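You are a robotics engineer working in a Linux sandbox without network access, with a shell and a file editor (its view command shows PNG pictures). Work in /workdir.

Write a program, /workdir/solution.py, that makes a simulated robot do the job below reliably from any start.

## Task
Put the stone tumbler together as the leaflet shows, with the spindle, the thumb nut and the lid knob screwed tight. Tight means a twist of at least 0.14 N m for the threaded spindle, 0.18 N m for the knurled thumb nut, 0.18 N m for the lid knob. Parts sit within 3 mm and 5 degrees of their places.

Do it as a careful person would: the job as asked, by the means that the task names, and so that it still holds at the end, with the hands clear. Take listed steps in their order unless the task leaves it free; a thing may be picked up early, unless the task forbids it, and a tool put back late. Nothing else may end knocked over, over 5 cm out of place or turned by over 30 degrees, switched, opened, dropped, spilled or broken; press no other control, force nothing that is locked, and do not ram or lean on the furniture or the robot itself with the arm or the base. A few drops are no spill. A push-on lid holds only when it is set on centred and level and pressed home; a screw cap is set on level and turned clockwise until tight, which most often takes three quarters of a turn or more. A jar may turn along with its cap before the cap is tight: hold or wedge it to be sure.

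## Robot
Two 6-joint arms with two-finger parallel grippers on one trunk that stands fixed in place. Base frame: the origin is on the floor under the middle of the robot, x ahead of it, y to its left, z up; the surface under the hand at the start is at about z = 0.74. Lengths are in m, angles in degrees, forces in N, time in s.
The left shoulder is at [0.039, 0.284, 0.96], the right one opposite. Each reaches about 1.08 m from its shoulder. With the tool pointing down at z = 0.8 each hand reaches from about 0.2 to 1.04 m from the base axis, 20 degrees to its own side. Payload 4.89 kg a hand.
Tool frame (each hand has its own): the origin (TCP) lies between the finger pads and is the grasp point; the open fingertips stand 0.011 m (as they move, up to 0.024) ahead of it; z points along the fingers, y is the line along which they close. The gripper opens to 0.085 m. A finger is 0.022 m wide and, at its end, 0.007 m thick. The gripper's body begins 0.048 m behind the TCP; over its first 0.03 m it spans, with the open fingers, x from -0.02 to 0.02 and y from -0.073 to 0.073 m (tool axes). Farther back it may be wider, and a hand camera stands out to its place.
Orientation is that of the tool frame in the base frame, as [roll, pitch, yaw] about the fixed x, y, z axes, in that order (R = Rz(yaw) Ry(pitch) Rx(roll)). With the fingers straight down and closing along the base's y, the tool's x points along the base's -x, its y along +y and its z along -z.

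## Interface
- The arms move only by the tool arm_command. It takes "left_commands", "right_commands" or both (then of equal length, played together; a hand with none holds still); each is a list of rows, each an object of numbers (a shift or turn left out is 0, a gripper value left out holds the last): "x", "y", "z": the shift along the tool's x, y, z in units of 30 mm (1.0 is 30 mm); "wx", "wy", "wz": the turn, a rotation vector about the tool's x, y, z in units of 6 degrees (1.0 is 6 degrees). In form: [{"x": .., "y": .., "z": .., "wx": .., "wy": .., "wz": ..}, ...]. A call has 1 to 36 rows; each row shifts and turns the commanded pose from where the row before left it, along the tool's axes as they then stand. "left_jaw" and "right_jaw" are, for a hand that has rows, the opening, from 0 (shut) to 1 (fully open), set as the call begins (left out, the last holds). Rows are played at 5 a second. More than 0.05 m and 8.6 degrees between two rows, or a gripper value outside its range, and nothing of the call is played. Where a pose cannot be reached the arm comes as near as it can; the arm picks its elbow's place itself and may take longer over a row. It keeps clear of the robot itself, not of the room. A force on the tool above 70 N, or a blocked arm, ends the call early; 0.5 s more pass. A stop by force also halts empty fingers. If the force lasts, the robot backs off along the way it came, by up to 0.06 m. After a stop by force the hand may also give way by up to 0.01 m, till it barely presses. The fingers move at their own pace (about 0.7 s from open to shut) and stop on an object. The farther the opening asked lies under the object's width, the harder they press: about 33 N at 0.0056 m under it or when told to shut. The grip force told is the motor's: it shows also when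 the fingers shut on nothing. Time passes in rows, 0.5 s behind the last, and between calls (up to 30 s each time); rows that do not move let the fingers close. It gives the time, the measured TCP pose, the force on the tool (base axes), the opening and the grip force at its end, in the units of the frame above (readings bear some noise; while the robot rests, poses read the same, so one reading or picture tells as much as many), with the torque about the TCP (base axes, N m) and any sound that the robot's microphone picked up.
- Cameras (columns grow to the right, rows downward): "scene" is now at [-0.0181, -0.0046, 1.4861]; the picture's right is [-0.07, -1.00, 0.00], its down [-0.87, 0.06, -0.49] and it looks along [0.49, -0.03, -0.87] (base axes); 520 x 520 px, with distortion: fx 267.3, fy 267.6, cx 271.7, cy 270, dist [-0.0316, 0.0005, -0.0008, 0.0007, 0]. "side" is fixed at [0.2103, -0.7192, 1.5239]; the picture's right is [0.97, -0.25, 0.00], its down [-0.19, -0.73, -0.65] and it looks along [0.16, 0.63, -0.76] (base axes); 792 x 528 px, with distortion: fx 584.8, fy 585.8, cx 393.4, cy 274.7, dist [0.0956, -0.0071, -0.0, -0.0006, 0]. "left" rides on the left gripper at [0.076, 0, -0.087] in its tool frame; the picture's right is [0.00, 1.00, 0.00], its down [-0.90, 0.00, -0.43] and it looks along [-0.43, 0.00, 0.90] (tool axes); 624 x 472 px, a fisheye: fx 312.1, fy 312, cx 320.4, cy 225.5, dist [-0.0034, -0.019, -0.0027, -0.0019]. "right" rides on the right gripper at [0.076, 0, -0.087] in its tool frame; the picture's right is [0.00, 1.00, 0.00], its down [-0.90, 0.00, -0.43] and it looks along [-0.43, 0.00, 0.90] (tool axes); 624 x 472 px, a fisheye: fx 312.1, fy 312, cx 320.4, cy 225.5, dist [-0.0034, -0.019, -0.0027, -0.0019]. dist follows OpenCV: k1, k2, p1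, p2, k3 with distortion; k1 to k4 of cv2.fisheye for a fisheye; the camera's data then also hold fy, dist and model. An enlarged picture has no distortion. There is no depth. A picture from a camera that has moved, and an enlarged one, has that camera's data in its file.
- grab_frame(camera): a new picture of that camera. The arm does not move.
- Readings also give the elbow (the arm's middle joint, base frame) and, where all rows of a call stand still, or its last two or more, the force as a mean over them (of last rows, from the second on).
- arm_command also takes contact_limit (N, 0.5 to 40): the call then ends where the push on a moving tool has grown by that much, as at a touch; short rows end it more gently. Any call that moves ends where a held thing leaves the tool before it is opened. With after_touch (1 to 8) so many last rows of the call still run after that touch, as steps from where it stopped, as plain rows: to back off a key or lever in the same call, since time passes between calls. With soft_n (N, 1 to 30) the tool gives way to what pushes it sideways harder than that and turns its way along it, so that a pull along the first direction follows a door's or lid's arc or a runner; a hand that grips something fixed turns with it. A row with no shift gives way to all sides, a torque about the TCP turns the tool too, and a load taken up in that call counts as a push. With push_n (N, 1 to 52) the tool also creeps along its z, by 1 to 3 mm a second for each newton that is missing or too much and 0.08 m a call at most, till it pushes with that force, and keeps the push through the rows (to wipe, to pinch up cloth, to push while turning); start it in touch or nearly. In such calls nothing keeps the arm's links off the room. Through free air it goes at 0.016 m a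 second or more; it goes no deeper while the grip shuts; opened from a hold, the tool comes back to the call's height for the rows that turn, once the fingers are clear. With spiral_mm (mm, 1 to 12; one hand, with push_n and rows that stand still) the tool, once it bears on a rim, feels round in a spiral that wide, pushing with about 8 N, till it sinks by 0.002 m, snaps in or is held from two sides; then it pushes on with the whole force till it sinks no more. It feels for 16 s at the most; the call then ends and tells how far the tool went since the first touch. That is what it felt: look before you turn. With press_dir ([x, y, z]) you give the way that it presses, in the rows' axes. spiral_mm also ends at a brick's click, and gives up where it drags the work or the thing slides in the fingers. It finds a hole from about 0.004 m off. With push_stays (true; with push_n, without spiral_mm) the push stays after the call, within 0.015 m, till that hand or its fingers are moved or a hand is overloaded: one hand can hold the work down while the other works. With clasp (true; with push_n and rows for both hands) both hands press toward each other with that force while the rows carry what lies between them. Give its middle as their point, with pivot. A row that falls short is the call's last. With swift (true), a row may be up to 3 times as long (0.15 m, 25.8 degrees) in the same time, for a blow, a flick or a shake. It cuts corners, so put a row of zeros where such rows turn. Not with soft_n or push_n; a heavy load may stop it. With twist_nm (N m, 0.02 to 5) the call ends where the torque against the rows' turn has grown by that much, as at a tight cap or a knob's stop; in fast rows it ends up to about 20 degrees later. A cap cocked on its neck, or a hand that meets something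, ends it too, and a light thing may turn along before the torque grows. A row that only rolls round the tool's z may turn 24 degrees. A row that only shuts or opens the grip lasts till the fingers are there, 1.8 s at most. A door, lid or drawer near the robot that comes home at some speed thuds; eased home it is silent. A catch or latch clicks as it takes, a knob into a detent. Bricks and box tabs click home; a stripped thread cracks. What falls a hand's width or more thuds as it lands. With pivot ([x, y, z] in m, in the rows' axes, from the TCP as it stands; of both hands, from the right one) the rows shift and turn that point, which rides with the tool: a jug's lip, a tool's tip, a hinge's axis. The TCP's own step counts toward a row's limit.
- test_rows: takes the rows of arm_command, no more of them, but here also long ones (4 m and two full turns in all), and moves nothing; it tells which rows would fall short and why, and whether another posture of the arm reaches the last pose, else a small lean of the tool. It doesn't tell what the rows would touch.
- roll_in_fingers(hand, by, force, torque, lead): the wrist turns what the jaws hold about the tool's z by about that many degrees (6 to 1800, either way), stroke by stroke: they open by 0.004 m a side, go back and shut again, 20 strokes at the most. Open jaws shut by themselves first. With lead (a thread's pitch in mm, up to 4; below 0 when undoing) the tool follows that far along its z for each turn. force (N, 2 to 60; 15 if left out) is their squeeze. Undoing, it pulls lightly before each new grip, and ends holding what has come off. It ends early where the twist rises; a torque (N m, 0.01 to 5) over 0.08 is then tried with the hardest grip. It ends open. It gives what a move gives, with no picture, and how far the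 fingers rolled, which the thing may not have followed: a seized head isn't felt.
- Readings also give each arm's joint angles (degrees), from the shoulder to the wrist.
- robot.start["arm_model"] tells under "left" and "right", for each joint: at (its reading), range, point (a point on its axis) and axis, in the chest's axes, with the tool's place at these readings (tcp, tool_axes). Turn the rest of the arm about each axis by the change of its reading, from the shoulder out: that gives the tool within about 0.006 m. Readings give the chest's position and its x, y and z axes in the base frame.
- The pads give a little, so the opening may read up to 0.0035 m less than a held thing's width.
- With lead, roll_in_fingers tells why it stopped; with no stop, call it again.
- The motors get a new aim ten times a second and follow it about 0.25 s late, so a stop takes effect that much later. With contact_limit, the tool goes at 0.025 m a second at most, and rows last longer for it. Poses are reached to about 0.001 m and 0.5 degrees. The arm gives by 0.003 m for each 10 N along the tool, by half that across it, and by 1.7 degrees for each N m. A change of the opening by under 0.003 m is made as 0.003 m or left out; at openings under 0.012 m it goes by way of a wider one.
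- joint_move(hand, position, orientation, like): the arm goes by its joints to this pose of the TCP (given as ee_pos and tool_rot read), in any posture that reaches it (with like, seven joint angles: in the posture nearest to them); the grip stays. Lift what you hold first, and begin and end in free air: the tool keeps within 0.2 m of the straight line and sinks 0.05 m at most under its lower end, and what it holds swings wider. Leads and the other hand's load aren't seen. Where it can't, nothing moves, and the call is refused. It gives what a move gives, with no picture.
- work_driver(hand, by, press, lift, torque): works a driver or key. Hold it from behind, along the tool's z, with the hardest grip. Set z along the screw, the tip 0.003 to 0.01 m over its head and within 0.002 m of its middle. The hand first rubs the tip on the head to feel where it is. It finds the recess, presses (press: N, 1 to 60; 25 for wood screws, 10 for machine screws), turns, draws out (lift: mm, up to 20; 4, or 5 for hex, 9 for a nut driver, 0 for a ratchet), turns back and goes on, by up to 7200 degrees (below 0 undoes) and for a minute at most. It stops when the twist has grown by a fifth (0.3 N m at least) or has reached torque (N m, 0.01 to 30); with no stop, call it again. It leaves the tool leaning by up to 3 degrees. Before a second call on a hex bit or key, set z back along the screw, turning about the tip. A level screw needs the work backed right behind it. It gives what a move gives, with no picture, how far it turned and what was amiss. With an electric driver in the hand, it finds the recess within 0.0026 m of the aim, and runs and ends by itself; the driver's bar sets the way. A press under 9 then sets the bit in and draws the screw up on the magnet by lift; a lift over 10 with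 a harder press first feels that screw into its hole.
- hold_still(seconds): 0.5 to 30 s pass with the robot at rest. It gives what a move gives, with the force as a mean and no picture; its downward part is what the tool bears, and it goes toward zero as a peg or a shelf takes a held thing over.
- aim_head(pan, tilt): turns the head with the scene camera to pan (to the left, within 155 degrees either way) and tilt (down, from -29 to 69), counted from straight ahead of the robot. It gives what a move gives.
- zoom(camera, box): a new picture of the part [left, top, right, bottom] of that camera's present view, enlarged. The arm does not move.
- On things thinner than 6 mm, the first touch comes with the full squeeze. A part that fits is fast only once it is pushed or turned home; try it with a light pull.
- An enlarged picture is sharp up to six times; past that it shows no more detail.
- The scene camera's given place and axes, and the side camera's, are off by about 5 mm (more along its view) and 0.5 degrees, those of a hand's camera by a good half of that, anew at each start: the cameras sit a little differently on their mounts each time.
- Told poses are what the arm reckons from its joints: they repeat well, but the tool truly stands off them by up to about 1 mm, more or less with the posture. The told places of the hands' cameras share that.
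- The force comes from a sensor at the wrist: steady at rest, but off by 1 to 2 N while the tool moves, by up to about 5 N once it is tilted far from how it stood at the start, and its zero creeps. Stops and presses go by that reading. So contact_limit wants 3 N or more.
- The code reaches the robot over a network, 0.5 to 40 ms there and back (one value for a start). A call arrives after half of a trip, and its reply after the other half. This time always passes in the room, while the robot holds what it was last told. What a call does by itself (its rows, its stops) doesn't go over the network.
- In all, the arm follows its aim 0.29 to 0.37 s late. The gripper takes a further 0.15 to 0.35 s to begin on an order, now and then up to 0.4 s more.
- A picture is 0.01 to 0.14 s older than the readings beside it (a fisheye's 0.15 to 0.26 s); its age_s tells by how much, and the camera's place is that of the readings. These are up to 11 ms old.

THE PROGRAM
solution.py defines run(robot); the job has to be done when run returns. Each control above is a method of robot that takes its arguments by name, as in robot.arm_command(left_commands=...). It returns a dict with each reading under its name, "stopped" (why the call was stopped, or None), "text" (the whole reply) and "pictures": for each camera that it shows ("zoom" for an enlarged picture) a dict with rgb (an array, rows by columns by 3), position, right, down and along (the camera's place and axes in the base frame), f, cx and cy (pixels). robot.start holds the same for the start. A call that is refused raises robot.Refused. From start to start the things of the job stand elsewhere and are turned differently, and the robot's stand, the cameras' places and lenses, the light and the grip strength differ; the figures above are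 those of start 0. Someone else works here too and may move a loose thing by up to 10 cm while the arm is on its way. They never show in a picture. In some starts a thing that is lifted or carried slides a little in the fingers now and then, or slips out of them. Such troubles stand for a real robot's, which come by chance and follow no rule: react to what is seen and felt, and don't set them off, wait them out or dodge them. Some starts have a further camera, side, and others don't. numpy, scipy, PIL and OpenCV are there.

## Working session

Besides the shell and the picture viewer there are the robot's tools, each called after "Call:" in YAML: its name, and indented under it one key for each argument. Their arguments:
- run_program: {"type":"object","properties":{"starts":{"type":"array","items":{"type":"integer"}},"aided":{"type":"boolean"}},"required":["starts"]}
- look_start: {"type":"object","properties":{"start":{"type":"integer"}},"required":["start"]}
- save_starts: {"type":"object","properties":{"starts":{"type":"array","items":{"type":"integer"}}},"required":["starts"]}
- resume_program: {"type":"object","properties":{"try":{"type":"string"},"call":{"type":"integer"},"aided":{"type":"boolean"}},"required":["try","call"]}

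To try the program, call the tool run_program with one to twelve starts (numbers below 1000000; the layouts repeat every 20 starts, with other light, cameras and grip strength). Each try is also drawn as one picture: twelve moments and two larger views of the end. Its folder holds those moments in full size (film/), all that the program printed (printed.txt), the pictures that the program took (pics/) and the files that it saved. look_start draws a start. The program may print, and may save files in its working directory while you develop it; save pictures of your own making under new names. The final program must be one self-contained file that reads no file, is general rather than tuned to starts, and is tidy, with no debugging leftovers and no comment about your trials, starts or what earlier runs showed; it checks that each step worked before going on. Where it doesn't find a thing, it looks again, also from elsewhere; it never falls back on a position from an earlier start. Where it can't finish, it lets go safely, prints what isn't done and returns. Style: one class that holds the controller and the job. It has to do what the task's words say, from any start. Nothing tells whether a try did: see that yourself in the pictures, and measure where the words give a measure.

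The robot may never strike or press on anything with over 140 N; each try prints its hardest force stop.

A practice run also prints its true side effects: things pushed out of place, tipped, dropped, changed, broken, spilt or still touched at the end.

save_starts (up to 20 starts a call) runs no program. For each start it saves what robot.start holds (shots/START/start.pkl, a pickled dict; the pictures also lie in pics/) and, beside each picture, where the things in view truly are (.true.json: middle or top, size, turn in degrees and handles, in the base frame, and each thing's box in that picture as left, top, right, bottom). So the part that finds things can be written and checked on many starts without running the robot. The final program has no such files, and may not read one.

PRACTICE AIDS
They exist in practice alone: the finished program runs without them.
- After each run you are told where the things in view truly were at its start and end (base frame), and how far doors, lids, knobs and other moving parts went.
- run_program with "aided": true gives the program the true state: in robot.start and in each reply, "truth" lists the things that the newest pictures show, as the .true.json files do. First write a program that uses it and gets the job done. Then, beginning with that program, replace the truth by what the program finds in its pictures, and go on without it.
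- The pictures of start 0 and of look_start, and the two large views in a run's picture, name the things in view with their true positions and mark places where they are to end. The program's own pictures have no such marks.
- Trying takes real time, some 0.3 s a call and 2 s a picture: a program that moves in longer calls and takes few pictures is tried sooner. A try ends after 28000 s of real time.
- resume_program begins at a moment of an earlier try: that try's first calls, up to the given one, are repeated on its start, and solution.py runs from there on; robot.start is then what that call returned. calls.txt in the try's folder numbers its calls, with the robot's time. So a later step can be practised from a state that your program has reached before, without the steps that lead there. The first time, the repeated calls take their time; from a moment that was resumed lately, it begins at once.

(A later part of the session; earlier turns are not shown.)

```bash
cd /workdir && sed -n 420,780p solution.py
```

```text
            shift = least_squares(misses, shift, loss='cauchy', f_scale=0.25, args=(traces,)).x
        return start + shift * scale, clarity

    @staticmethod
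    def likeness(sheet, tint):
        """How like this tint each cell of a sheet of tones is, from 0 to 1."""
        smooth = cv2.GaussianBlur(sheet.image, (0, 0), 0.001 / sheet.cell)
        spread = 0.13 + 0.15 * np.hypot(*tint)
        return np.exp(-0.5 * ((smooth[..., 1:] - tint) ** 2).sum(-1) / spread ** 2) * sheet.inside

    def stuff(self, sheet, part):
        """Where a sheet of tones shows a part's stuff: its tint, and for steel the glints of coils and threads."""
        if part not in (SPRING, SPINDLE):
            return self.likeness(sheet, part.tint)
        brightness = np.ascontiguousarray(sheet.image[..., 0])
        brush = cv2.getStructuringElement(cv2.MORPH_ELLIPSE, (int(0.005 / sheet.cell) | 1,) * 2)
        span = (cv2.morphologyEx(brightness, cv2.MORPH_CLOSE, brush)
                - cv2.morphologyEx(brightness, cv2.MORPH_OPEN, brush))
        return np.clip((span - 0.04) / 0.25, 0, 1) * self.likeness(sheet, part.tint)

    @staticmethod
    def shape_map(sheet, image, outline, headings, band):
        """How much more of image is just inside an outline than round it, and at which heading."""
        size = max(np.hypot(max(-start, end), half) for start, end, half in outline)
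        x, y = grid(size + 1.5 * band, sheet.cell)
        best, best_heading = np.full(image.shape, -1.), np.zeros(image.shape)
        for heading in headings:
            cos, sin = turned(z=heading)[:2, 0]
            along, across = x * cos + y * sin, np.abs(y * cos - x * sin)
            beyond = [np.maximum(np.maximum(start - along, along - end), across - half)
                      for start, end, half in outline]
            covered = [np.clip(0.5 - gap / sheet.cell, 0, 1) for gap in beyond]
            score = 1.
            for gap, share in zip(beyond, covered):
                inner, outer = share * (gap > -2 * band), (1 - np.max(covered, axis=0)) * (gap < band)
                contrast = spread_over(image, inner / inner.sum() - outer / outer.sum())
                score = score * np.maximum(contrast, 0) ** (1 / len(outline))
            best_heading[score > best] = heading
            best = np.maximum(best, score)
        return best, best_heading

    def fit_shape(self, sheet, image, outline, headings, band, search):
        """Finds an outline within search of a sheet's middle; gives its place, heading and score."""
        step = headings[1] - headings[0]
        for _ in range(2):
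            score, heading = self.shape_map(sheet, image, outline, headings, band)
            peak = np.unravel_index(np.argmax(np.where(sheet.off <= search, score, -9)), score.shape)
            headings = heading[peak] + np.linspace(-step, step, 11)
        return sheet.points[peak], heading[peak], score[peak]

    # --------------------------------------------------------------- finding

    def fit_board(self, view, side, centre):
        """The board of one side as a block, if the view shows it."""
        sheet = self.sheet(view, at_height(centre, RIM), 0.28, 0.0015, mix=TONES)
        length, width = HALF_BOARD[side]
        place, yaw, score = self.fit_shape(sheet, sheet.image[..., 1:].sum(-1), [(-length, length, width)],
                                           np.arange(-20, 21, 2.5), 0.005, 0.13)
        return block(place, BOARD, (length, width), yaw) if score > 0.08 else None

    def fit_base(self, view, centre, search):
        """The tumbler's base as a block, if the view shows it."""
        sheet = self.sheet(view, at_height(centre, BASE), search + 0.13, 0.0015, mix=GREEN)
        place, yaw, score = self.fit_shape(sheet, sheet.image[..., 0], [(-HALF_BASE, HALF_BASE, HALF_BASE)],
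                                           np.arange(-45, 45, 5), 0.012, search)
        return block(place, BASE, (HALF_BASE, HALF_BASE), yaw) if score > 0.05 else None

    def signs_of(self, part, view, centre):
        """A sheet round centre; for each cell, how much it looks like the part, and its heading if lying."""
        def level(height):
            return self.sheet(view, centre + UP * height, SURVEYED, 0.001, mix=TONES)

        disc = np.hypot(*grid(part.radius + 0.002, 0.001)) <= part.radius + 0.001
        sheet = level(0.014 if part is SPRING else part.rings[0][1])
        heading = np.full(sheet.off.shape, np.nan)
        if part is SPRING:
            return sheet, 1.45 * spread_over(self.stuff(sheet, part), disc / disc.sum()), heading
        rings = part.rings[:1 if part is SPINDLE else 2]
        edges = np.mean([self.ring_map(level(height), radius) for radius, height in rings], axis=0)
        score = np.sqrt((edges * spread_over(self.likeness(sheet, part.tint), disc / disc.sum())).clip(0))
        if part.lying:
            shape, lying = self.shape_map(sheet, self.stuff(sheet, part), part.lying, range(0, 360, 5), 0.005)
            shape *= 2.2 if part is SPINDLE else 1.
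            score, heading = np.maximum(score, shape), np.where(shape > score, lying, heading)
        return sheet, score, heading

    def find_base(self):
        """Looks for the base from high up until it shows."""
        guesses = [np.array([x, y, BASE]) for x, y in ((0.5, 0.), (0.65, 0.), (0.5, 0.2), (0.5, -0.2))]
        for guess in ([self.base.centre] if self.base else []) + guesses:
            view = self.look_down(guess, 0.24, 0.4)
            rough = view and self.fit_base(view, guess, 0.17)
            view = rough and self.look_down(rough.centre, 0.13, 0.36)
            base = view and self.fit_base(view, rough.centre, 0.03)
            if base:
                return base
        raise RuntimeError('the base was not found')

    def find_covered_base(self, cover):
        """Finds the base by a wide part that stands on it and hides it."""
        view = self.look_down(cover.foot, 0.19, 0.35)
        if view:
            foot, clarity = self.best_rings(view, cover.part.rings[:2], cover.foot, 0.11)
            if clarity > CLEAR:
                return block(at_height(foot, BASE), BASE, self.base.half, self.base.yaw)
        raise RuntimeError(f'the {cover.part.name} was not found on the base')

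    def calibrate(self):
        """Fits the working hand's camera mount and the base's place to three views of the bare base."""
        hand, base, traces = self.hand, self.base, []

        def circles(centre, yaw):
            return [(centre, *BASE_DISC)] + [(peg, *BASE_PEG) for peg in pegs_of(centre, yaw)]

        for yaw, height, ahead in ((0, 0.98, 0.05), (-90, 0.88, 0.02), (90, 0.88, 0.02)):
            self.travel(hand, at_height(base.centre, height) + turned(z=yaw) @ AHEAD * ahead, facing(yaw), FULL_JAW)
            view = self.look(hand, base.centre, 0.085)
            centre, _ = self.fit_rings(view, [BASE_DISC], base.centre, 0.015, mix=GREEN)
            for index, (foot, radius, rise) in enumerate(circles(centre, base.yaw)):
                foot, _ = self.fit_rings(view, [(radius, rise)], foot, 0.005, mix=GREEN)
                traces.append((view, index, self.trace(view, foot + UP * rise, radius, 0.001, GREEN)))

        def misses(guess):
            model = circles(base.centre + np.r_[guess[6:8], 0] / 1000, base.yaw + guess[8])
            return np.concatenate([self.gaps(self.corrected(view, guess[:6]), rays,
                                             model[index][0] + UP * model[index][2], model[index][1])
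                                   for view, index, rays in traces])

        fit = least_squares(lambda guess: np.r_[misses(guess), guess[:6] * np.repeat([0.2, 1.5], 3)],
                            np.zeros(9), loss='cauchy', f_scale=0.3).x
        if np.sum(np.abs(misses(fit)) < 0.4) < 45 * len(traces):
            return False
        self.mount_error[hand] = fit[:6]
        self.base = block(base.centre + np.r_[fit[6:8], 0] / 1000, BASE, base.half, base.yaw + fit[8])
        return True

    def is_surveyed(self, view, centre, points):
        """Which points count in a view round centre: those on the tumbler's top, or else the open table."""
        if centre[2] > BOARD:
            return outside(self.plate_under(centre), points) < 0
        board = self.boards[self.hand]
        along = (points - board.centre) @ board.axes[:, 0]
        hidden = [outside(self.base, seen_at(view, points, z)) < 0.005 for z in (BASE, self.tumbler_top())]
        return ((np.abs(points - centre).max(-1) <= SURVEYED) & ~np.any(hidden, axis=0)
                & (along > -board.half[0] - 0.06) & (along < board.half[0] + 0.02))

    def survey(self, centre, parts):
        """Looks over the surface round centre; notes and gives the things of these parts that it shows.

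        A part that no longer shows may be covered, so its last place still counts as taken.
        """
        view = self.look_down(centre, SURVEYED + 0.01, 0.45)
        if view is None:
            return []

        def is_sought(thing):
            return thing.part in parts and self.is_surveyed(view, centre, thing.foot)

        earlier = [thing for thing in self.loose if thing.part in STEPS[len(self.placed):]]
        self.loose, found = [thing for thing in earlier if not is_sought(thing)], []
        for part in sorted(filter(parts.count, PLAINEST_FIRST), key=lambda part: part.side != self.hand):
            sheet, score, heading = self.signs_of(part, view, centre)
            score = score * self.is_surveyed(view, centre, sheet.points)
            for _ in range(parts.count(part)):
                for box in self.blocks_of(self.placed + self.loose):
                    score = score * (outside(box, sheet.points) > 0.01 if box.radius < 0.03 else 1)
                peak = np.unravel_index(np.argmax(score), score.shape)
                if score[peak] > 0.55:
                    lying = None if np.isnan(heading[peak]) else heading[peak]
                    found.append(self.grounded(part, sheet.points[peak], lying))
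                    self.loose.append(found[-1])
        self.loose += [thing for thing in earlier
                       if is_sought(thing) and all(thing.part is not other.part for other in found)]
        return found

    def inspect(self, guess):
        """Looks straight down on a thing and gives it as it stands or lies, if it is there."""
        part = guess.part
        radius = 0.085 if part is SPINDLE else part.radius + 0.03
        view = self.look_down(guess.foot + UP * min(part.height, 0.02), radius, 0.25 if radius > 0.06 else 0.2)
        if view is None:
            return None
        foot, clarity = self.fit_rings(view, part.rings, guess.foot, 0.014)
        if part.lying and clarity < 0.65:
            sheet = self.sheet(view, guess.foot + UP * part.lying[0][2], radius + 0.01, 0.0005, mix=TONES)
            place, heading, score = self.fit_shape(sheet, self.stuff(sheet, part), part.lying,
                                                   np.arange(0, 360, 6), 0.004, 0.015)
            if part is KNOB:
                heading = self.knob_heading + wrapped(heading - self.knob_heading, 180)
            if score > 0.33:
                return self.grounded(part, place, heading)
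        if part is KNOB and clarity > 0.5:
            top = self.sheet(view, foot + UP * part.height, 0.01, 0.0005, mix=TONES)
            if np.median(top.image[top.off < 0.002, 0]) < np.median(top.image[..., 0]) - 0.2:
                return self.grounded(UPTURNED_KNOB, foot, 0.)
        if clarity > 0.5:
            return self.grounded(part, foot)
        foot, clarity = self.fit_rings(view, [part.crown], guess.foot, 0.02, rises=np.arange(0, 0.021, 0.002))
        return self.grounded(part, foot, crooked=True) if clarity > 0.7 else None

    def find_board(self):
        """Finds the board on the working hand's side."""
        for ahead, aside in ((0., 0.24), (0.1, 0.3), (-0.1, 0.2)):
            centre = at_height(self.base.centre, BOARD) + [ahead, SIDE[self.hand] * aside, 0.]
            view = self.look_down(centre, 0.27, 0.5)
            board = view and self.fit_board(view, self.hand, centre)
            if board:
                return board
        raise RuntimeError(f'the {self.hand} board was not found')

    def find(self, part, on_tumbler):
        """Looks for a part that can be gripped, on its own board and then all over the table.

        With on_tumbler, it first looks whether one has fallen on the tumbler. Gives it and its grip.
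        """
        own, other = part.side, OTHER[part.side]
        views = [(own, at_height(self.base.centre, self.plate_under(self.base.centre).top))] * on_tumbler
        views += [(hand, at_height(self.boards[hand].centre, BOARD) + [ahead, SIDE[hand] * aside, 0.])
                  for hand, ahead, aside in ((own, 0., 0.), (own, 0., 0.15), (own, -0.06, -0.2),
                                             (other, -0.03, -0.05), (other, 0., 0.15))]
        for hand, centre in views:
            self.work_with(hand)
            parts = [later for later in STEPS[len(self.placed):]
                     if later is part or (later.side == hand and centre[2] <= BOARD)]
            for guess in self.survey(centre, parts):
                thing = guess.part is part and self.inspect(guess)
                if thing:
                    vars(guess).update(vars(thing))
                    grip = self.choose_grip(guess)
                    if grip:
                        return guess, grip
        raise RuntimeError(f'no {part.name} was found that can be gripped')

    def follow_base(self):
        """Looks for the base anew, and reckons what is on it to have moved along."""
        covers = [thing for thing in self.placed if thing.part in (DECK, BOWL, LID)]
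        old, seen = self.base, self.find_covered_base(covers[-1]) if covers else self.find_base()
        turn = wrapped(seen.yaw - old.yaw, 90)
        if apart(seen.centre, old.centre) > 0.003 or abs(turn) > 3:
            self.base = block(seen.centre, BASE, old.half, old.yaw + turn)
            for thing in self.placed:
                thing.foot = seen.centre + turned(z=turn) @ (thing.foot - old.centre)

    # -------------------------------------------------------------- planning

    def plate_under(self, point, but=None):
        """The topmost of the flat things over a point of the table, as a block."""
        plates = [block(point, TABLE, radius=1.), self.base, *self.boards.values()]
        plates += [block(thing.foot, thing.foot[2] + thing.part.rings[0][1], radius=thing.part.radius)
                   for thing in self.placed + self.loose if thing.part in (DECK, LID) and thing.part is not but]
        return max((plate for plate in plates if outside(plate, point) < 0), key=lambda plate: plate.top)

    def grounded(self, part, point, heading=None, crooked=False):
        return thing_at(part, at_height(point, self.plate_under(point, but=part).top), heading, crooked)

    @staticmethod
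    def blocks_of(things):
        blocks = []
        for thing in things:
            if thing.heading is None:
                blocks += [block(thing.foot, thing.foot[2] + height + 0.002, radius=radius + 0.001)
                           for radius, height in thing.part.rings]
                continue
            for start, end, half in thing.part.lying:
                blocks.append(block(thing.foot + turned(z=thing.heading) @ AHEAD * (start + end) / 2,
                                    thing.foot[2] + thing.part.lying[0][2] + half,
                                    ((end - start) / 2, half), thing.heading))
        return blocks

    def top_of(self, things):
        return max([RIM] + [box.top for box in self.blocks_of(things)])

    def tumbler_top(self):
        return max(PEG_TOP, self.top_of(self.placed))

    def obstacles(self, but=None):
        """Everything on the table as blocks: things, the base, the boards' rims and the leaflet's stand."""
        blocks = self.blocks_of([thing for thing in self.placed + self.loose if thing is not but])
        blocks += [self.base] + [block(peg, PEG_TOP, radius=0.007) for peg in pegs_of(self.base.centre, self.base.yaw)]
        for board in self.boards.values():
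            for normal, sign in product(np.eye(2), (-1, 1)):
                middle = board.centre + board.axes[:, :2] @ (sign * normal * (board.half - 0.0025))
                blocks.append(block(middle, RIM, np.where(normal, 0.0025, board.half), board.yaw))
        far_edge = max(board.centre[0] + board.half[0] for board in self.boards.values())
        for step in range(6):
            middle = np.array([far_edge + 0.13 + 0.03 * step, self.base.centre[1], 0.])
            blocks.append(block(middle, TABLE + 0.045 * (step + 1), (0.1, 0.3)))
        return blocks

    @staticmethod
    def hand_points(opening):
        """Points on the outside of the gripper, its camera and the wrist, in the tool's axes."""
        reach, half = finger_reach(opening), opening / 2
        levels = np.array([[HALF_FINGER, half + 0.007, reach], [HALF_FINGER, half + 0.012, reach - 0.035],
                           [0.0175, half + 0.033, -0.03], [0.02, 0.07, -0.048], [0.038, 0.07, -0.08],
                           [0.04, 0.04, -0.13], [0.06, 0.06, -0.27]])
        levels = np.concatenate([np.linspace(*pair, 4) for pair in zip(levels, levels[1:])])
        body = levels[:, None] * [(x, y, 1) for x, y in product((-1, 0, 1), (-1, -0.5, 0, 0.5, 1))]
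        camera = list(product((0.055, 0.075, 0.095), (-0.022, 0, 0.022), (-0.075, -0.105)))
        return np.concatenate([body.reshape(-1, 3), camera])

    def room_for(self, place, axes, opening, blocks):
        """How far the hand keeps from all blocks at a pose; below 0 if it cannot be there."""
        if not self.has_elbow_room(self.hand, place, axes):
            return -1.
        points = place + self.hand_points(opening) @ axes.T
        return min(np.maximum(outside(box, points), points[:, 2] - box.top).min() for box in blocks)

    def carry_level(self, goal, goal_axes):
        """The lowest level at which the hand takes its load to a pose with room to spare."""
        place, axes = self.aim[self.hand]
        body = np.r_[self.hand_points(self.load.part.width), self.load.foot + self.load.outline]
        path = np.linspace(at_height(place, 0.), at_height(goal, 0.), 20)
        turns = np.linspace(angles_of(axes), angles_of(goal_axes), 20)
        points = np.concatenate([spot + body @ facing(*turn).T for spot, turn in zip(path, turns)])
        return 0.018 + max(box.top - points[outside(box, points) < 0.025, 2].min(initial=1.)
                           for box in self.obstacles() + [block(place, RIM, radius=2.)])

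    @staticmethod
    def grips(thing, play=JAW_PLAY):
        """The ways to take hold of a thing, each with its cost and what is done with the thing next."""
        part, lying = thing.part, thing.heading is not None
        if lying:
            ends = [thing.heading + turn for turn in part.ends]
            ways = [(end, end + 180 * (tilt < 0), tilt, 'stand') for end in ends for tilt in TILTS]
            ways += [(thing.heading, thing.heading + turn, tilt, 'shift')
                     for turn in range(0, 360, 90 if part is SPRING else 180) for tilt in (0, -15, 15, -28, 28)]
        else:
            ways = [(None, yaw, tilt, 'shift' if tilt or thing.crooked else 'fit')
                    for yaw in range(-120, 121, 10) for tilt in (0, -12, 12, -20, 20, -28, 28)]
        for (end, yaw, tilt, purpose), wall in product(ways, (-1, 1) if part is BOWL else (0,)):
            axes, slant = tilted(yaw, tilt), np.radians(tilt)
            by_its_ends = lying and abs(wrapped(yaw - end, 180)) > 45
            width = part.height if by_its_ends else part.width
            tip = thing.foot + UP * HALF_FINGER * abs(np.sin(slant))
            if lying:
                along = 0. if by_its_ends else part.lying[0][0] + HALF_FINGER * np.cos(slant) + 0.0025
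                tip += UP * 0.002 + turned(z=end) @ AHEAD * along
            else:
                tip += UP * part.tip + axes[:, 1] * wall * BOWL_WALL
                tip -= turned(z=yaw) @ AHEAD * np.clip(0.0003 * tilt, -0.006, 0.006)
            cost = 2e-5 * abs(wrapped(yaw)) + (0.008 + 1e-4 * abs(tilt)) * (purpose == 'shift') + 0.003 * by_its_ends
            yield Record(place=tip - axes[:, 2] * finger_reach(width), axes=axes, yaw=yaw, tilt=tilt,
                         width=width, opening=width + play, end=end, purpose=purpose, cost=cost)

    def best_of(self, options):
        """The roomiest and cheapest of options that the arm reaches, if there is one."""
        options = sorted((option for option in options if option.room > 0),
                         key=lambda option: option.cost - min(option.room, 0.012))
        return next((option for option in options[:40] if self.in_reach(self.hand, option.place, option.axes)), None)

    def choose_grip(self, thing):
        """The best grip on a thing, unlike those that have just failed. Where room is short the fingers open less."""
        underneath = thing.foot[2] + (0.022 if thing.crooked else 0.0025)
        blocks = [box for box in self.obstacles(but=thing) if box.top > underneath]
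        grips = [*self.grips(thing), *self.grips(thing, JAW_PLAY / 2)]
        for grip in grips:
            grip.room = min(self.room_for(grip.place, grip.axes, grip.opening, blocks),
                            grip.opening - grip.width - 0.003)
            grip.cost += sum(0.02 * np.exp(-np.sum((grip.axes - failed.axes) ** 2))
                             for failed in self.failed_grips if apart(grip.place, failed.place) < 0.02)
```

```bash
cd /workdir && sed -n 780,1120p solution.py
```

```text
                             for failed in self.failed_grips if apart(grip.place, failed.place) < 0.02)
        return self.best_of(grips)

    def slope_of(self, thing):
        """By how much a lying thing's thin end hangs down."""
        if thing.part is not SPINDLE:
            return 0.
        (_, _, head), (_, length, rod) = SPINDLE.lying
        end = thing.foot + turned(z=thing.heading) @ AHEAD * length
        drop = min(thing.foot[2] - self.plate_under(end).top, BOARD - TABLE)
        return np.degrees(np.arcsin((max(drop, TABLE - BOARD) + head - rod) / length))

    def choose_release(self):
        """A free place on the board where the load stands or lies well for the next grip, or else its old one."""
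        load, board, blocks = self.load, self.boards[self.hand], self.obstacles()
        part, grip, options = load.part, load.grip, []
        opening = part.width + JAW_PLAY
        foot, tilt, yaws = load.foot, grip.tilt, range(-150, 151, 30)
        if grip.purpose == 'stand':
            foot = load.end
            tilt = np.clip(tilt - np.sign(tilt) * (90 + load.slope), *TILTS)
        for x, y, yaw in product(np.arange(-0.12, 0.1, 0.03), np.arange(-0.06, 0.07, 0.03), yaws):
            spot, axes = at_height(board.centre + board.axes @ [x, y, 0], BOARD), tilted(yaw, tilt)
            room = min(outside(box, spot) for box in blocks) - part.radius - 0.015
            if room < 0 or apart(spot, self.shoulder[self.hand]) < 0.31:
                continue
            place = spot - axes @ foot
            room = min(room, self.room_for(place, axes, opening, blocks))
            if grip.purpose == 'shift' and grip.end is not None and room > 0:
                laid = thing_at(part, spot, grip.end + yaw - grip.yaw)
                end = spot + turned(z=laid.heading) @ AHEAD * part.lying[-1][1]
                room = min(room, min(outside(box, end) for box in blocks) - 0.005,
                           max(self.room_for(after.place, after.axes, opening, blocks) - after.cost
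                               for after in self.grips(laid) if after.purpose == 'stand'))
            cost = 0.01 * apart(place, self.aim[self.hand][0]) + 2e-5 * abs(yaw - wrapped(grip.yaw))
            options.append(Record(place=place, axes=axes, yaw=yaw, room=room, cost=cost))
        return self.best_of(options) or grip

    # -------------------------------------------------------------- handling

    def take(self, thing, grip):
        """Grips a thing. If the fingers meet something on the way, the grip will only do for a shift."""
        hand, part = self.hand, thing.part
        tip = grip.place[2] + grip.axes[2, 2] * finger_reach(grip.width)
        over = grip.place + UP * (self.top_of(self.loose + [thing]) + 0.02 - tip)
        self.failed_grips.append(grip)
        self.travel(hand, over, grip.axes, grip.opening)
        if self.feel_to(hand, grip.place) > 0.003:
            self.move(hand, (self.aim[hand][0] + UP * 0.002, grip.axes))
            grip.purpose = 'shift' if grip.purpose == 'fit' else grip.purpose
        if abs(self.set_jaw(hand, 0) - grip.width) > 0.004:
            self.let_go(part)
            raise RuntimeError(f'the fingers did not close on the {part.name}')
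        place, axes = self.pose(hand)
        foot = axes.T @ (thing.foot - place)
        foot[1] = np.sign(foot[1]) * BOWL_HELD * (part is BOWL)
        far_end = np.zeros(3) if thing.heading is None else turned(z=thing.heading) @ AHEAD * part.lying[-1][1]
        outline = np.r_[circle(12) * part.radius, np.linspace(0, far_end, 4)] @ axes
        self.load, self.failed_grips = Record(part=part, grip=grip, foot=foot, outline=outline), []
        if grip.purpose == 'stand':
            start, _, half = part.lying[0]
            self.load.end = foot + axes.T @ (UP * half + turned(z=grip.end) @ AHEAD * start)
            self.load.slope = self.slope_of(thing)
        self.loose = [other for other in self.loose if other is not thing]

    def let_go(self, part):
        """Opens the fingers and lifts them clear."""
        self.load = None
        self.set_jaw(self.hand, part.width + JAW_PLAY)
        place, axes = self.aim[self.hand]
        self.move(self.hand, (place + UP * (part.height - part.tip + 0.015), axes), step=0.015)

    def put_down(self):
        """Sets the load down. A lying knob's two ends look alike, so it notes where the top of one comes to point."""
        release, part, grip = self.choose_release(), self.load.part, self.load.grip
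        self.travel(self.hand, release.place + UP * 0.025, release.axes)
        self.feel_to(self.hand, release.place - UP * 0.02, force=4)
        self.let_go(part)
        if part is UPTURNED_KNOB:
            self.knob_heading = grip.end + release.yaw - grip.yaw

    def fetch(self, part, on_tumbler):
        """Ends with the part upright in an upright hand, having stood it up or shifted it as needed."""
        for _ in range(TRIES):
            thing, grip = self.find(part, on_tumbler)
            self.take(thing, grip)
            if grip.purpose == 'fit':
                return
            self.put_down()
            on_tumbler = False
        raise RuntimeError(f'the {part.name} would not stand within reach')

    def load_foot(self):
        place, axes = self.pose(self.hand)
        return place + axes @ self.load.foot

    def see_load(self):
        """Looks whether a load that stands out past the fingers has slid along them."""
        part, expected = self.load.part, self.load_foot()
        rings = [ring for ring in part.rings if ring[0] > HALF_FINGER]
        if rings:
            view = self.look(self.hand, expected + UP * rings[0][1], part.radius + 0.015)
            foot, clarity = self.best_rings(view, rings, expected, 0.002, rises=np.arange(-0.014, 0.0125, 0.001))
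            slide = expected[2] - foot[2]
            if clarity > 0.35 and abs(slide) > 0.0025:
                self.load.foot[2] += slide

    # ------------------------------------------------------------ assembling

    def seat_of(self, part):
        """Where the next part's foot belongs, going by the base or by the last part."""
        if part is SPRING:
            return pegs_of(self.base.centre, self.base.yaw)[len(self.placed)]
        return at_height(self.base.centre if part is DECK else self.placed[-1].foot, part.seat)

    def sight(self, part):
        """Where the load's foot belongs, as seen from straight over the peg, stud or rod that takes it."""
        if part in (SPRING, DECK):
            marks = [(BASE, BASE_PEG if part is SPRING else BASE_DISC, 0.006, GREEN)]
        else:
            last, stub = self.placed[-1].part, DECK if part is SPINDLE else SPINDLE
            marks = [(last.seat, last.crown, 0.006, COLOURS), (stub.seat, stub.rings[-1], 0.003, COLOURS)]
        seat, seen = self.seat_of(part), False
        place = seat - DOWN @ self.mount[self.hand][0] + AHEAD * 0.012 * (part is DECK)
        top = max(self.tumbler_top(), self.top_of(self.loose))
        self.travel(self.hand, at_height(place, top + self.load.foot[2] + 0.02), DOWN)
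        level, (radius, height), _, _ = marks[0]
        view = self.look(self.hand, at_height(seat, level + height), radius + 0.012)
        for level, ring, search, mix in marks:
            foot, clarity = self.fit_rings(view, [ring], at_height(seat, level), search, mix)
            if clarity > CLEAR:
                seat, seen = at_height(foot, part.seat), True
        if not seen:
            self.put_down()
            self.follow_base()
            raise RuntimeError(f'the place for the {part.name} was not where it had been')
        return seat

    def deck_yaw(self):
        """Shows the deck's underside to the other hand's camera; gives its pegs' yaw less the hand's."""
        hand, other, side = self.hand, OTHER[self.hand], SIDE[self.hand]
        middle = np.array([max(self.base.centre[0], 0.45), self.base.centre[1], 0.])
        self.travel(hand, middle + [0., side * 0.2, 0.92], facing(lean_x=-side * 30))
        self.travel(other, middle + [0., side * 0.03, 0.9], tilted(side * 90, -55), FULL_JAW)
        foot, axes = self.load_foot(), self.pose(hand)[1] @ DOWN
        view = self.look(other, foot, 0.085, axes)
        self.park(other)
        sheet = self.sheet(view, foot + axes[:, 2] * 0.003, 0.075, 0.0005, axes, TONES)
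        brightness = np.ascontiguousarray(sheet.image[..., 0])
        brush = cv2.getStructuringElement(cv2.MORPH_ELLIPSE, (41, 41))
        pegs = cv2.GaussianBlur(np.minimum(cv2.morphologyEx(brightness, cv2.MORPH_TOPHAT, brush), 0.5), (0, 0), 6)
        best = 0., 0.
        for yaw in np.arange(-45, 45, 0.25):
            cells = np.rint(150 + np.array(pegs_of(0., yaw)) / 0.0005).astype(int)
            score = sum(pegs[y - 16:y + 17, x - 16:x + 17] for x, y, _ in cells).max() / 4
            best = max(best, (score, yaw))
        if best[0] < 0.12:
            raise RuntimeError("the deck's pegs were not seen")
        return best[1]

    def deck_is_keyed(self):
        """Tries with a light twist whether the deck's pegs are in the springs."""
        place, axes = self.aim[self.hand]
        self.move(self.hand, (place + UP * 0.002, axes))
        self.roll(5, 0.5, twist_nm=0.06)
        keyed = bool(self.now['stopped'])
        self.move(self.hand, (place, axes))
        return keyed

    def lower(self, seat):
        """Lowers the load, feeling round for the way in where it is held up; gives whether it went in."""
        hand, part, caught = self.hand, self.load.part, False

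        def short():
            return self.load_foot()[2] - seat[2]

        for _ in range(3):
            self.feel_to(hand, self.aim[hand][0] - UP * (short() + 0.003))
            if short() > part.thread + 0.0025:
                self.see_load()
            before = short()
            if before < part.thread + 0.0025:
                break
            caught = 'held from two sides' in str(self.play(hand, STILL, push_n=8, spiral_mm=3))
            if short() > before - 0.0035:
                break
        return (caught or short() < part.slack) and (part is not DECK or self.deck_is_keyed())

    def insert(self, part):
        """Sets the load onto its peg, stud or rod; gives where its foot belongs."""
        axes = DOWN
        if part is DECK:
            corners = np.array([complex(*spring.foot[:2]) for spring in self.placed])
            springs_yaw = np.angle(-np.sum((corners - corners.mean()) ** 4), deg=True) / 4
            axes = facing(wrapped(springs_yaw - self.deck_yaw(), 90))
        for _ in range(2):
            seat = self.sight(part)
            self.see_load()
            self.travel(self.hand, at_height(seat, self.tumbler_top() + 0.008) - axes @ self.load.foot, axes)
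            if self.lower(seat):
                return seat
        raise RuntimeError(f'the {part.name} would not go into its place')

    def roll(self, angle, step, pitch=0., **options):
        """Turns the working hand clockwise about its own axis, following a thread; gives how far it went."""
        count = int(np.ceil(abs(angle) / step))
        row = {'wz': angle / count / 6, 'z': pitch * angle / count / 360 / 0.03}
        before = angles_of(self.pose(self.hand)[1])[0]
        self.play(self.hand, [row] * count + STILL, **options)
        self.aim[self.hand] = self.pose(self.hand)
        return before - angles_of(self.pose(self.hand)[1])[0]

    def regrip(self, part, place):
        """Lets go of a threaded part, winds the wrist back and takes hold again; gives the twist read while free."""
        hand, load, self.load = self.hand, self.load, None
        self.set_jaw(hand, part.width + 0.012)
        self.move(hand, (place + UP * 0.001, facing(angles_of(self.aim[hand][1])[0])))
        self.roll(angles_of(self.aim[hand][1])[0] - STROKE / 2, 24)
        self.move(hand, (place, facing(STROKE / 2)))
        idle, self.load = self.now[hand + '_moment'][2], load
        self.set_jaw(hand, 0)
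        return idle

    def tighten(self, enough):
        """Turns on in small steps till the twist is enough; gives the greatest that held for two steps."""
        twist, last = 0., 0.
        while twist < enough and angles_of(self.aim[self.hand][1])[0] > -STROKE / 2:
            went = self.roll(4, 2)
            felt = self.now[self.hand + '_moment'][2]
            twist, last = max(twist, (felt + last) / 2), felt
            if went < 1:
                break
        return twist

    def screw(self, part, seat):
        """Runs the load down its thread stroke by stroke and tightens it."""
        home = seat + UP * (part.tip + finger_reach(part.width))
        left = min(self.load_foot()[2] - seat[2], part.thread)
        left -= part.pitch * self.roll(STROKE / 2, 12, push_n=4, twist_nm=0.1) / 360
        seated = 0
        for _ in range(int(360 / STROKE * part.thread / part.pitch) + TRIES):
            idle = max(0., self.regrip(part, home + UP * max(left, 0.) * (part is SPINDLE)))
            if not seated:
                step = 8 if left > 1.5 * part.pitch else 4
                left -= part.pitch * self.roll(STROKE, step, part.pitch, twist_nm=0.08) / 360
                if not self.now['stopped']:
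                    continue
            twist = self.tighten(idle + part.tight + 0.08) - idle
            if twist > part.tight + (0.075 if seated < 2 else 0.035):
                return
            seated += twist > 0.08
        raise RuntimeError(f'the {part.name} did not come tight')

    def shows(self, view, part, seat, rises):
        """The foot of a part that the view shows at one of the rises over its seat, or else None."""
        if view is None:
            return None
        foot, clarity = self.fit_rings(view, part.rings, seat, 0.004, rises=rises)
        radius, height = part.rings[0]
        top = self.sheet(view, foot + UP * height, radius, radius / 20, mix=TONES)
        tinted = self.likeness(top, part.tint)[top.off < radius].mean()
        return foot if tinted > 0.25 and clarity > 0.48 else None

    def seen_on_seat(self, part):
        """The part as it sits on the peg, stud or rod that takes it, if a slanting look shows it there."""
        seat = self.seat_of(part)
        view = self.look_down(seat + UP * part.rings[0][1], 0.11, 0.18 + part.radius / 2)
        foot = self.shows(view, part, seat, np.arange(-0.002, self.tumbler_top() - part.seat, 0.002))
        return None if foot is None else thing_at(part, foot)

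    def check(self, part, seat):
        """Looks from above, and if need be at a slant, whether a part is in its place; gives it as it stands."""
        for radius in (part.radius + 0.012, 0.11):
            view = self.look_down(seat + UP * part.rings[0][1], radius, 0.14 + 1.5 * part.radius)
            foot = self.shows(view, part, seat, (-0.002, 0., 0.002))
            if foot is not None:
                return thing_at(part, at_height(foot, part.seat))
        raise RuntimeError(f'the {part.name} is not in its place')

    def install(self, look_back):
        """Fits the next part. With look_back, it first looks whether an earlier try left it on the tumbler."""
        part = STEPS[len(self.placed)]
        thing = look_back and self.seen_on_seat(part)
        if thing:
            seat = at_height(thing.foot, part.seat)
            self.take(thing, next(grip for grip in self.grips(thing) if grip.yaw == grip.tilt == 0))
        else:
            self.fetch(part, look_back)
        if not (thing and self.lower(seat)):
            seat = self.insert(part)
        try:
            if part.pitch:
                self.screw(part, seat)
        finally:
            self.let_go(part)
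        self.placed.append(self.check(part, seat))

    # --------------------------------------------------------------- the job

    def prepare(self, _):
        """Finds the base and the boards, and puts both hands' cameras right."""
        self.work_with('left')
        self.base = self.find_base()
        for hand in HANDS:
            self.work_with(hand)
            if not self.calibrate():
                raise RuntimeError('the base was not seen clearly')
            self.boards[hand] = self.find_board()

    def withdraw(self, _):
        for hand in HANDS:
            self.park(hand)

    def persist(self, step):
        """Tries a step with empty hands till it works, every other time looking back; gives whether it did."""
        for attempt in range(TRIES):
            try:
                if self.load:
                    self.put_down()
                step(attempt % 2 == 1)
                return True
            except (RuntimeError, self.robot.Refused) as trouble:
                print(f'Trouble: {trouble}.')
        return False

    def run(self):
        going = self.persist(self.prepare)
        while going and len(self.placed) < len(STEPS):
            going = self.persist(self.install)
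        if not self.persist(self.withdraw):
            print('The hands are not clear.')
        undone = ', '.join(part.name for part in STEPS[len(self.placed):])
        print(f'Not done: {undone}.' if undone else 'The tumbler is put together.')


def run(robot):
    Assembler(robot).run()
```

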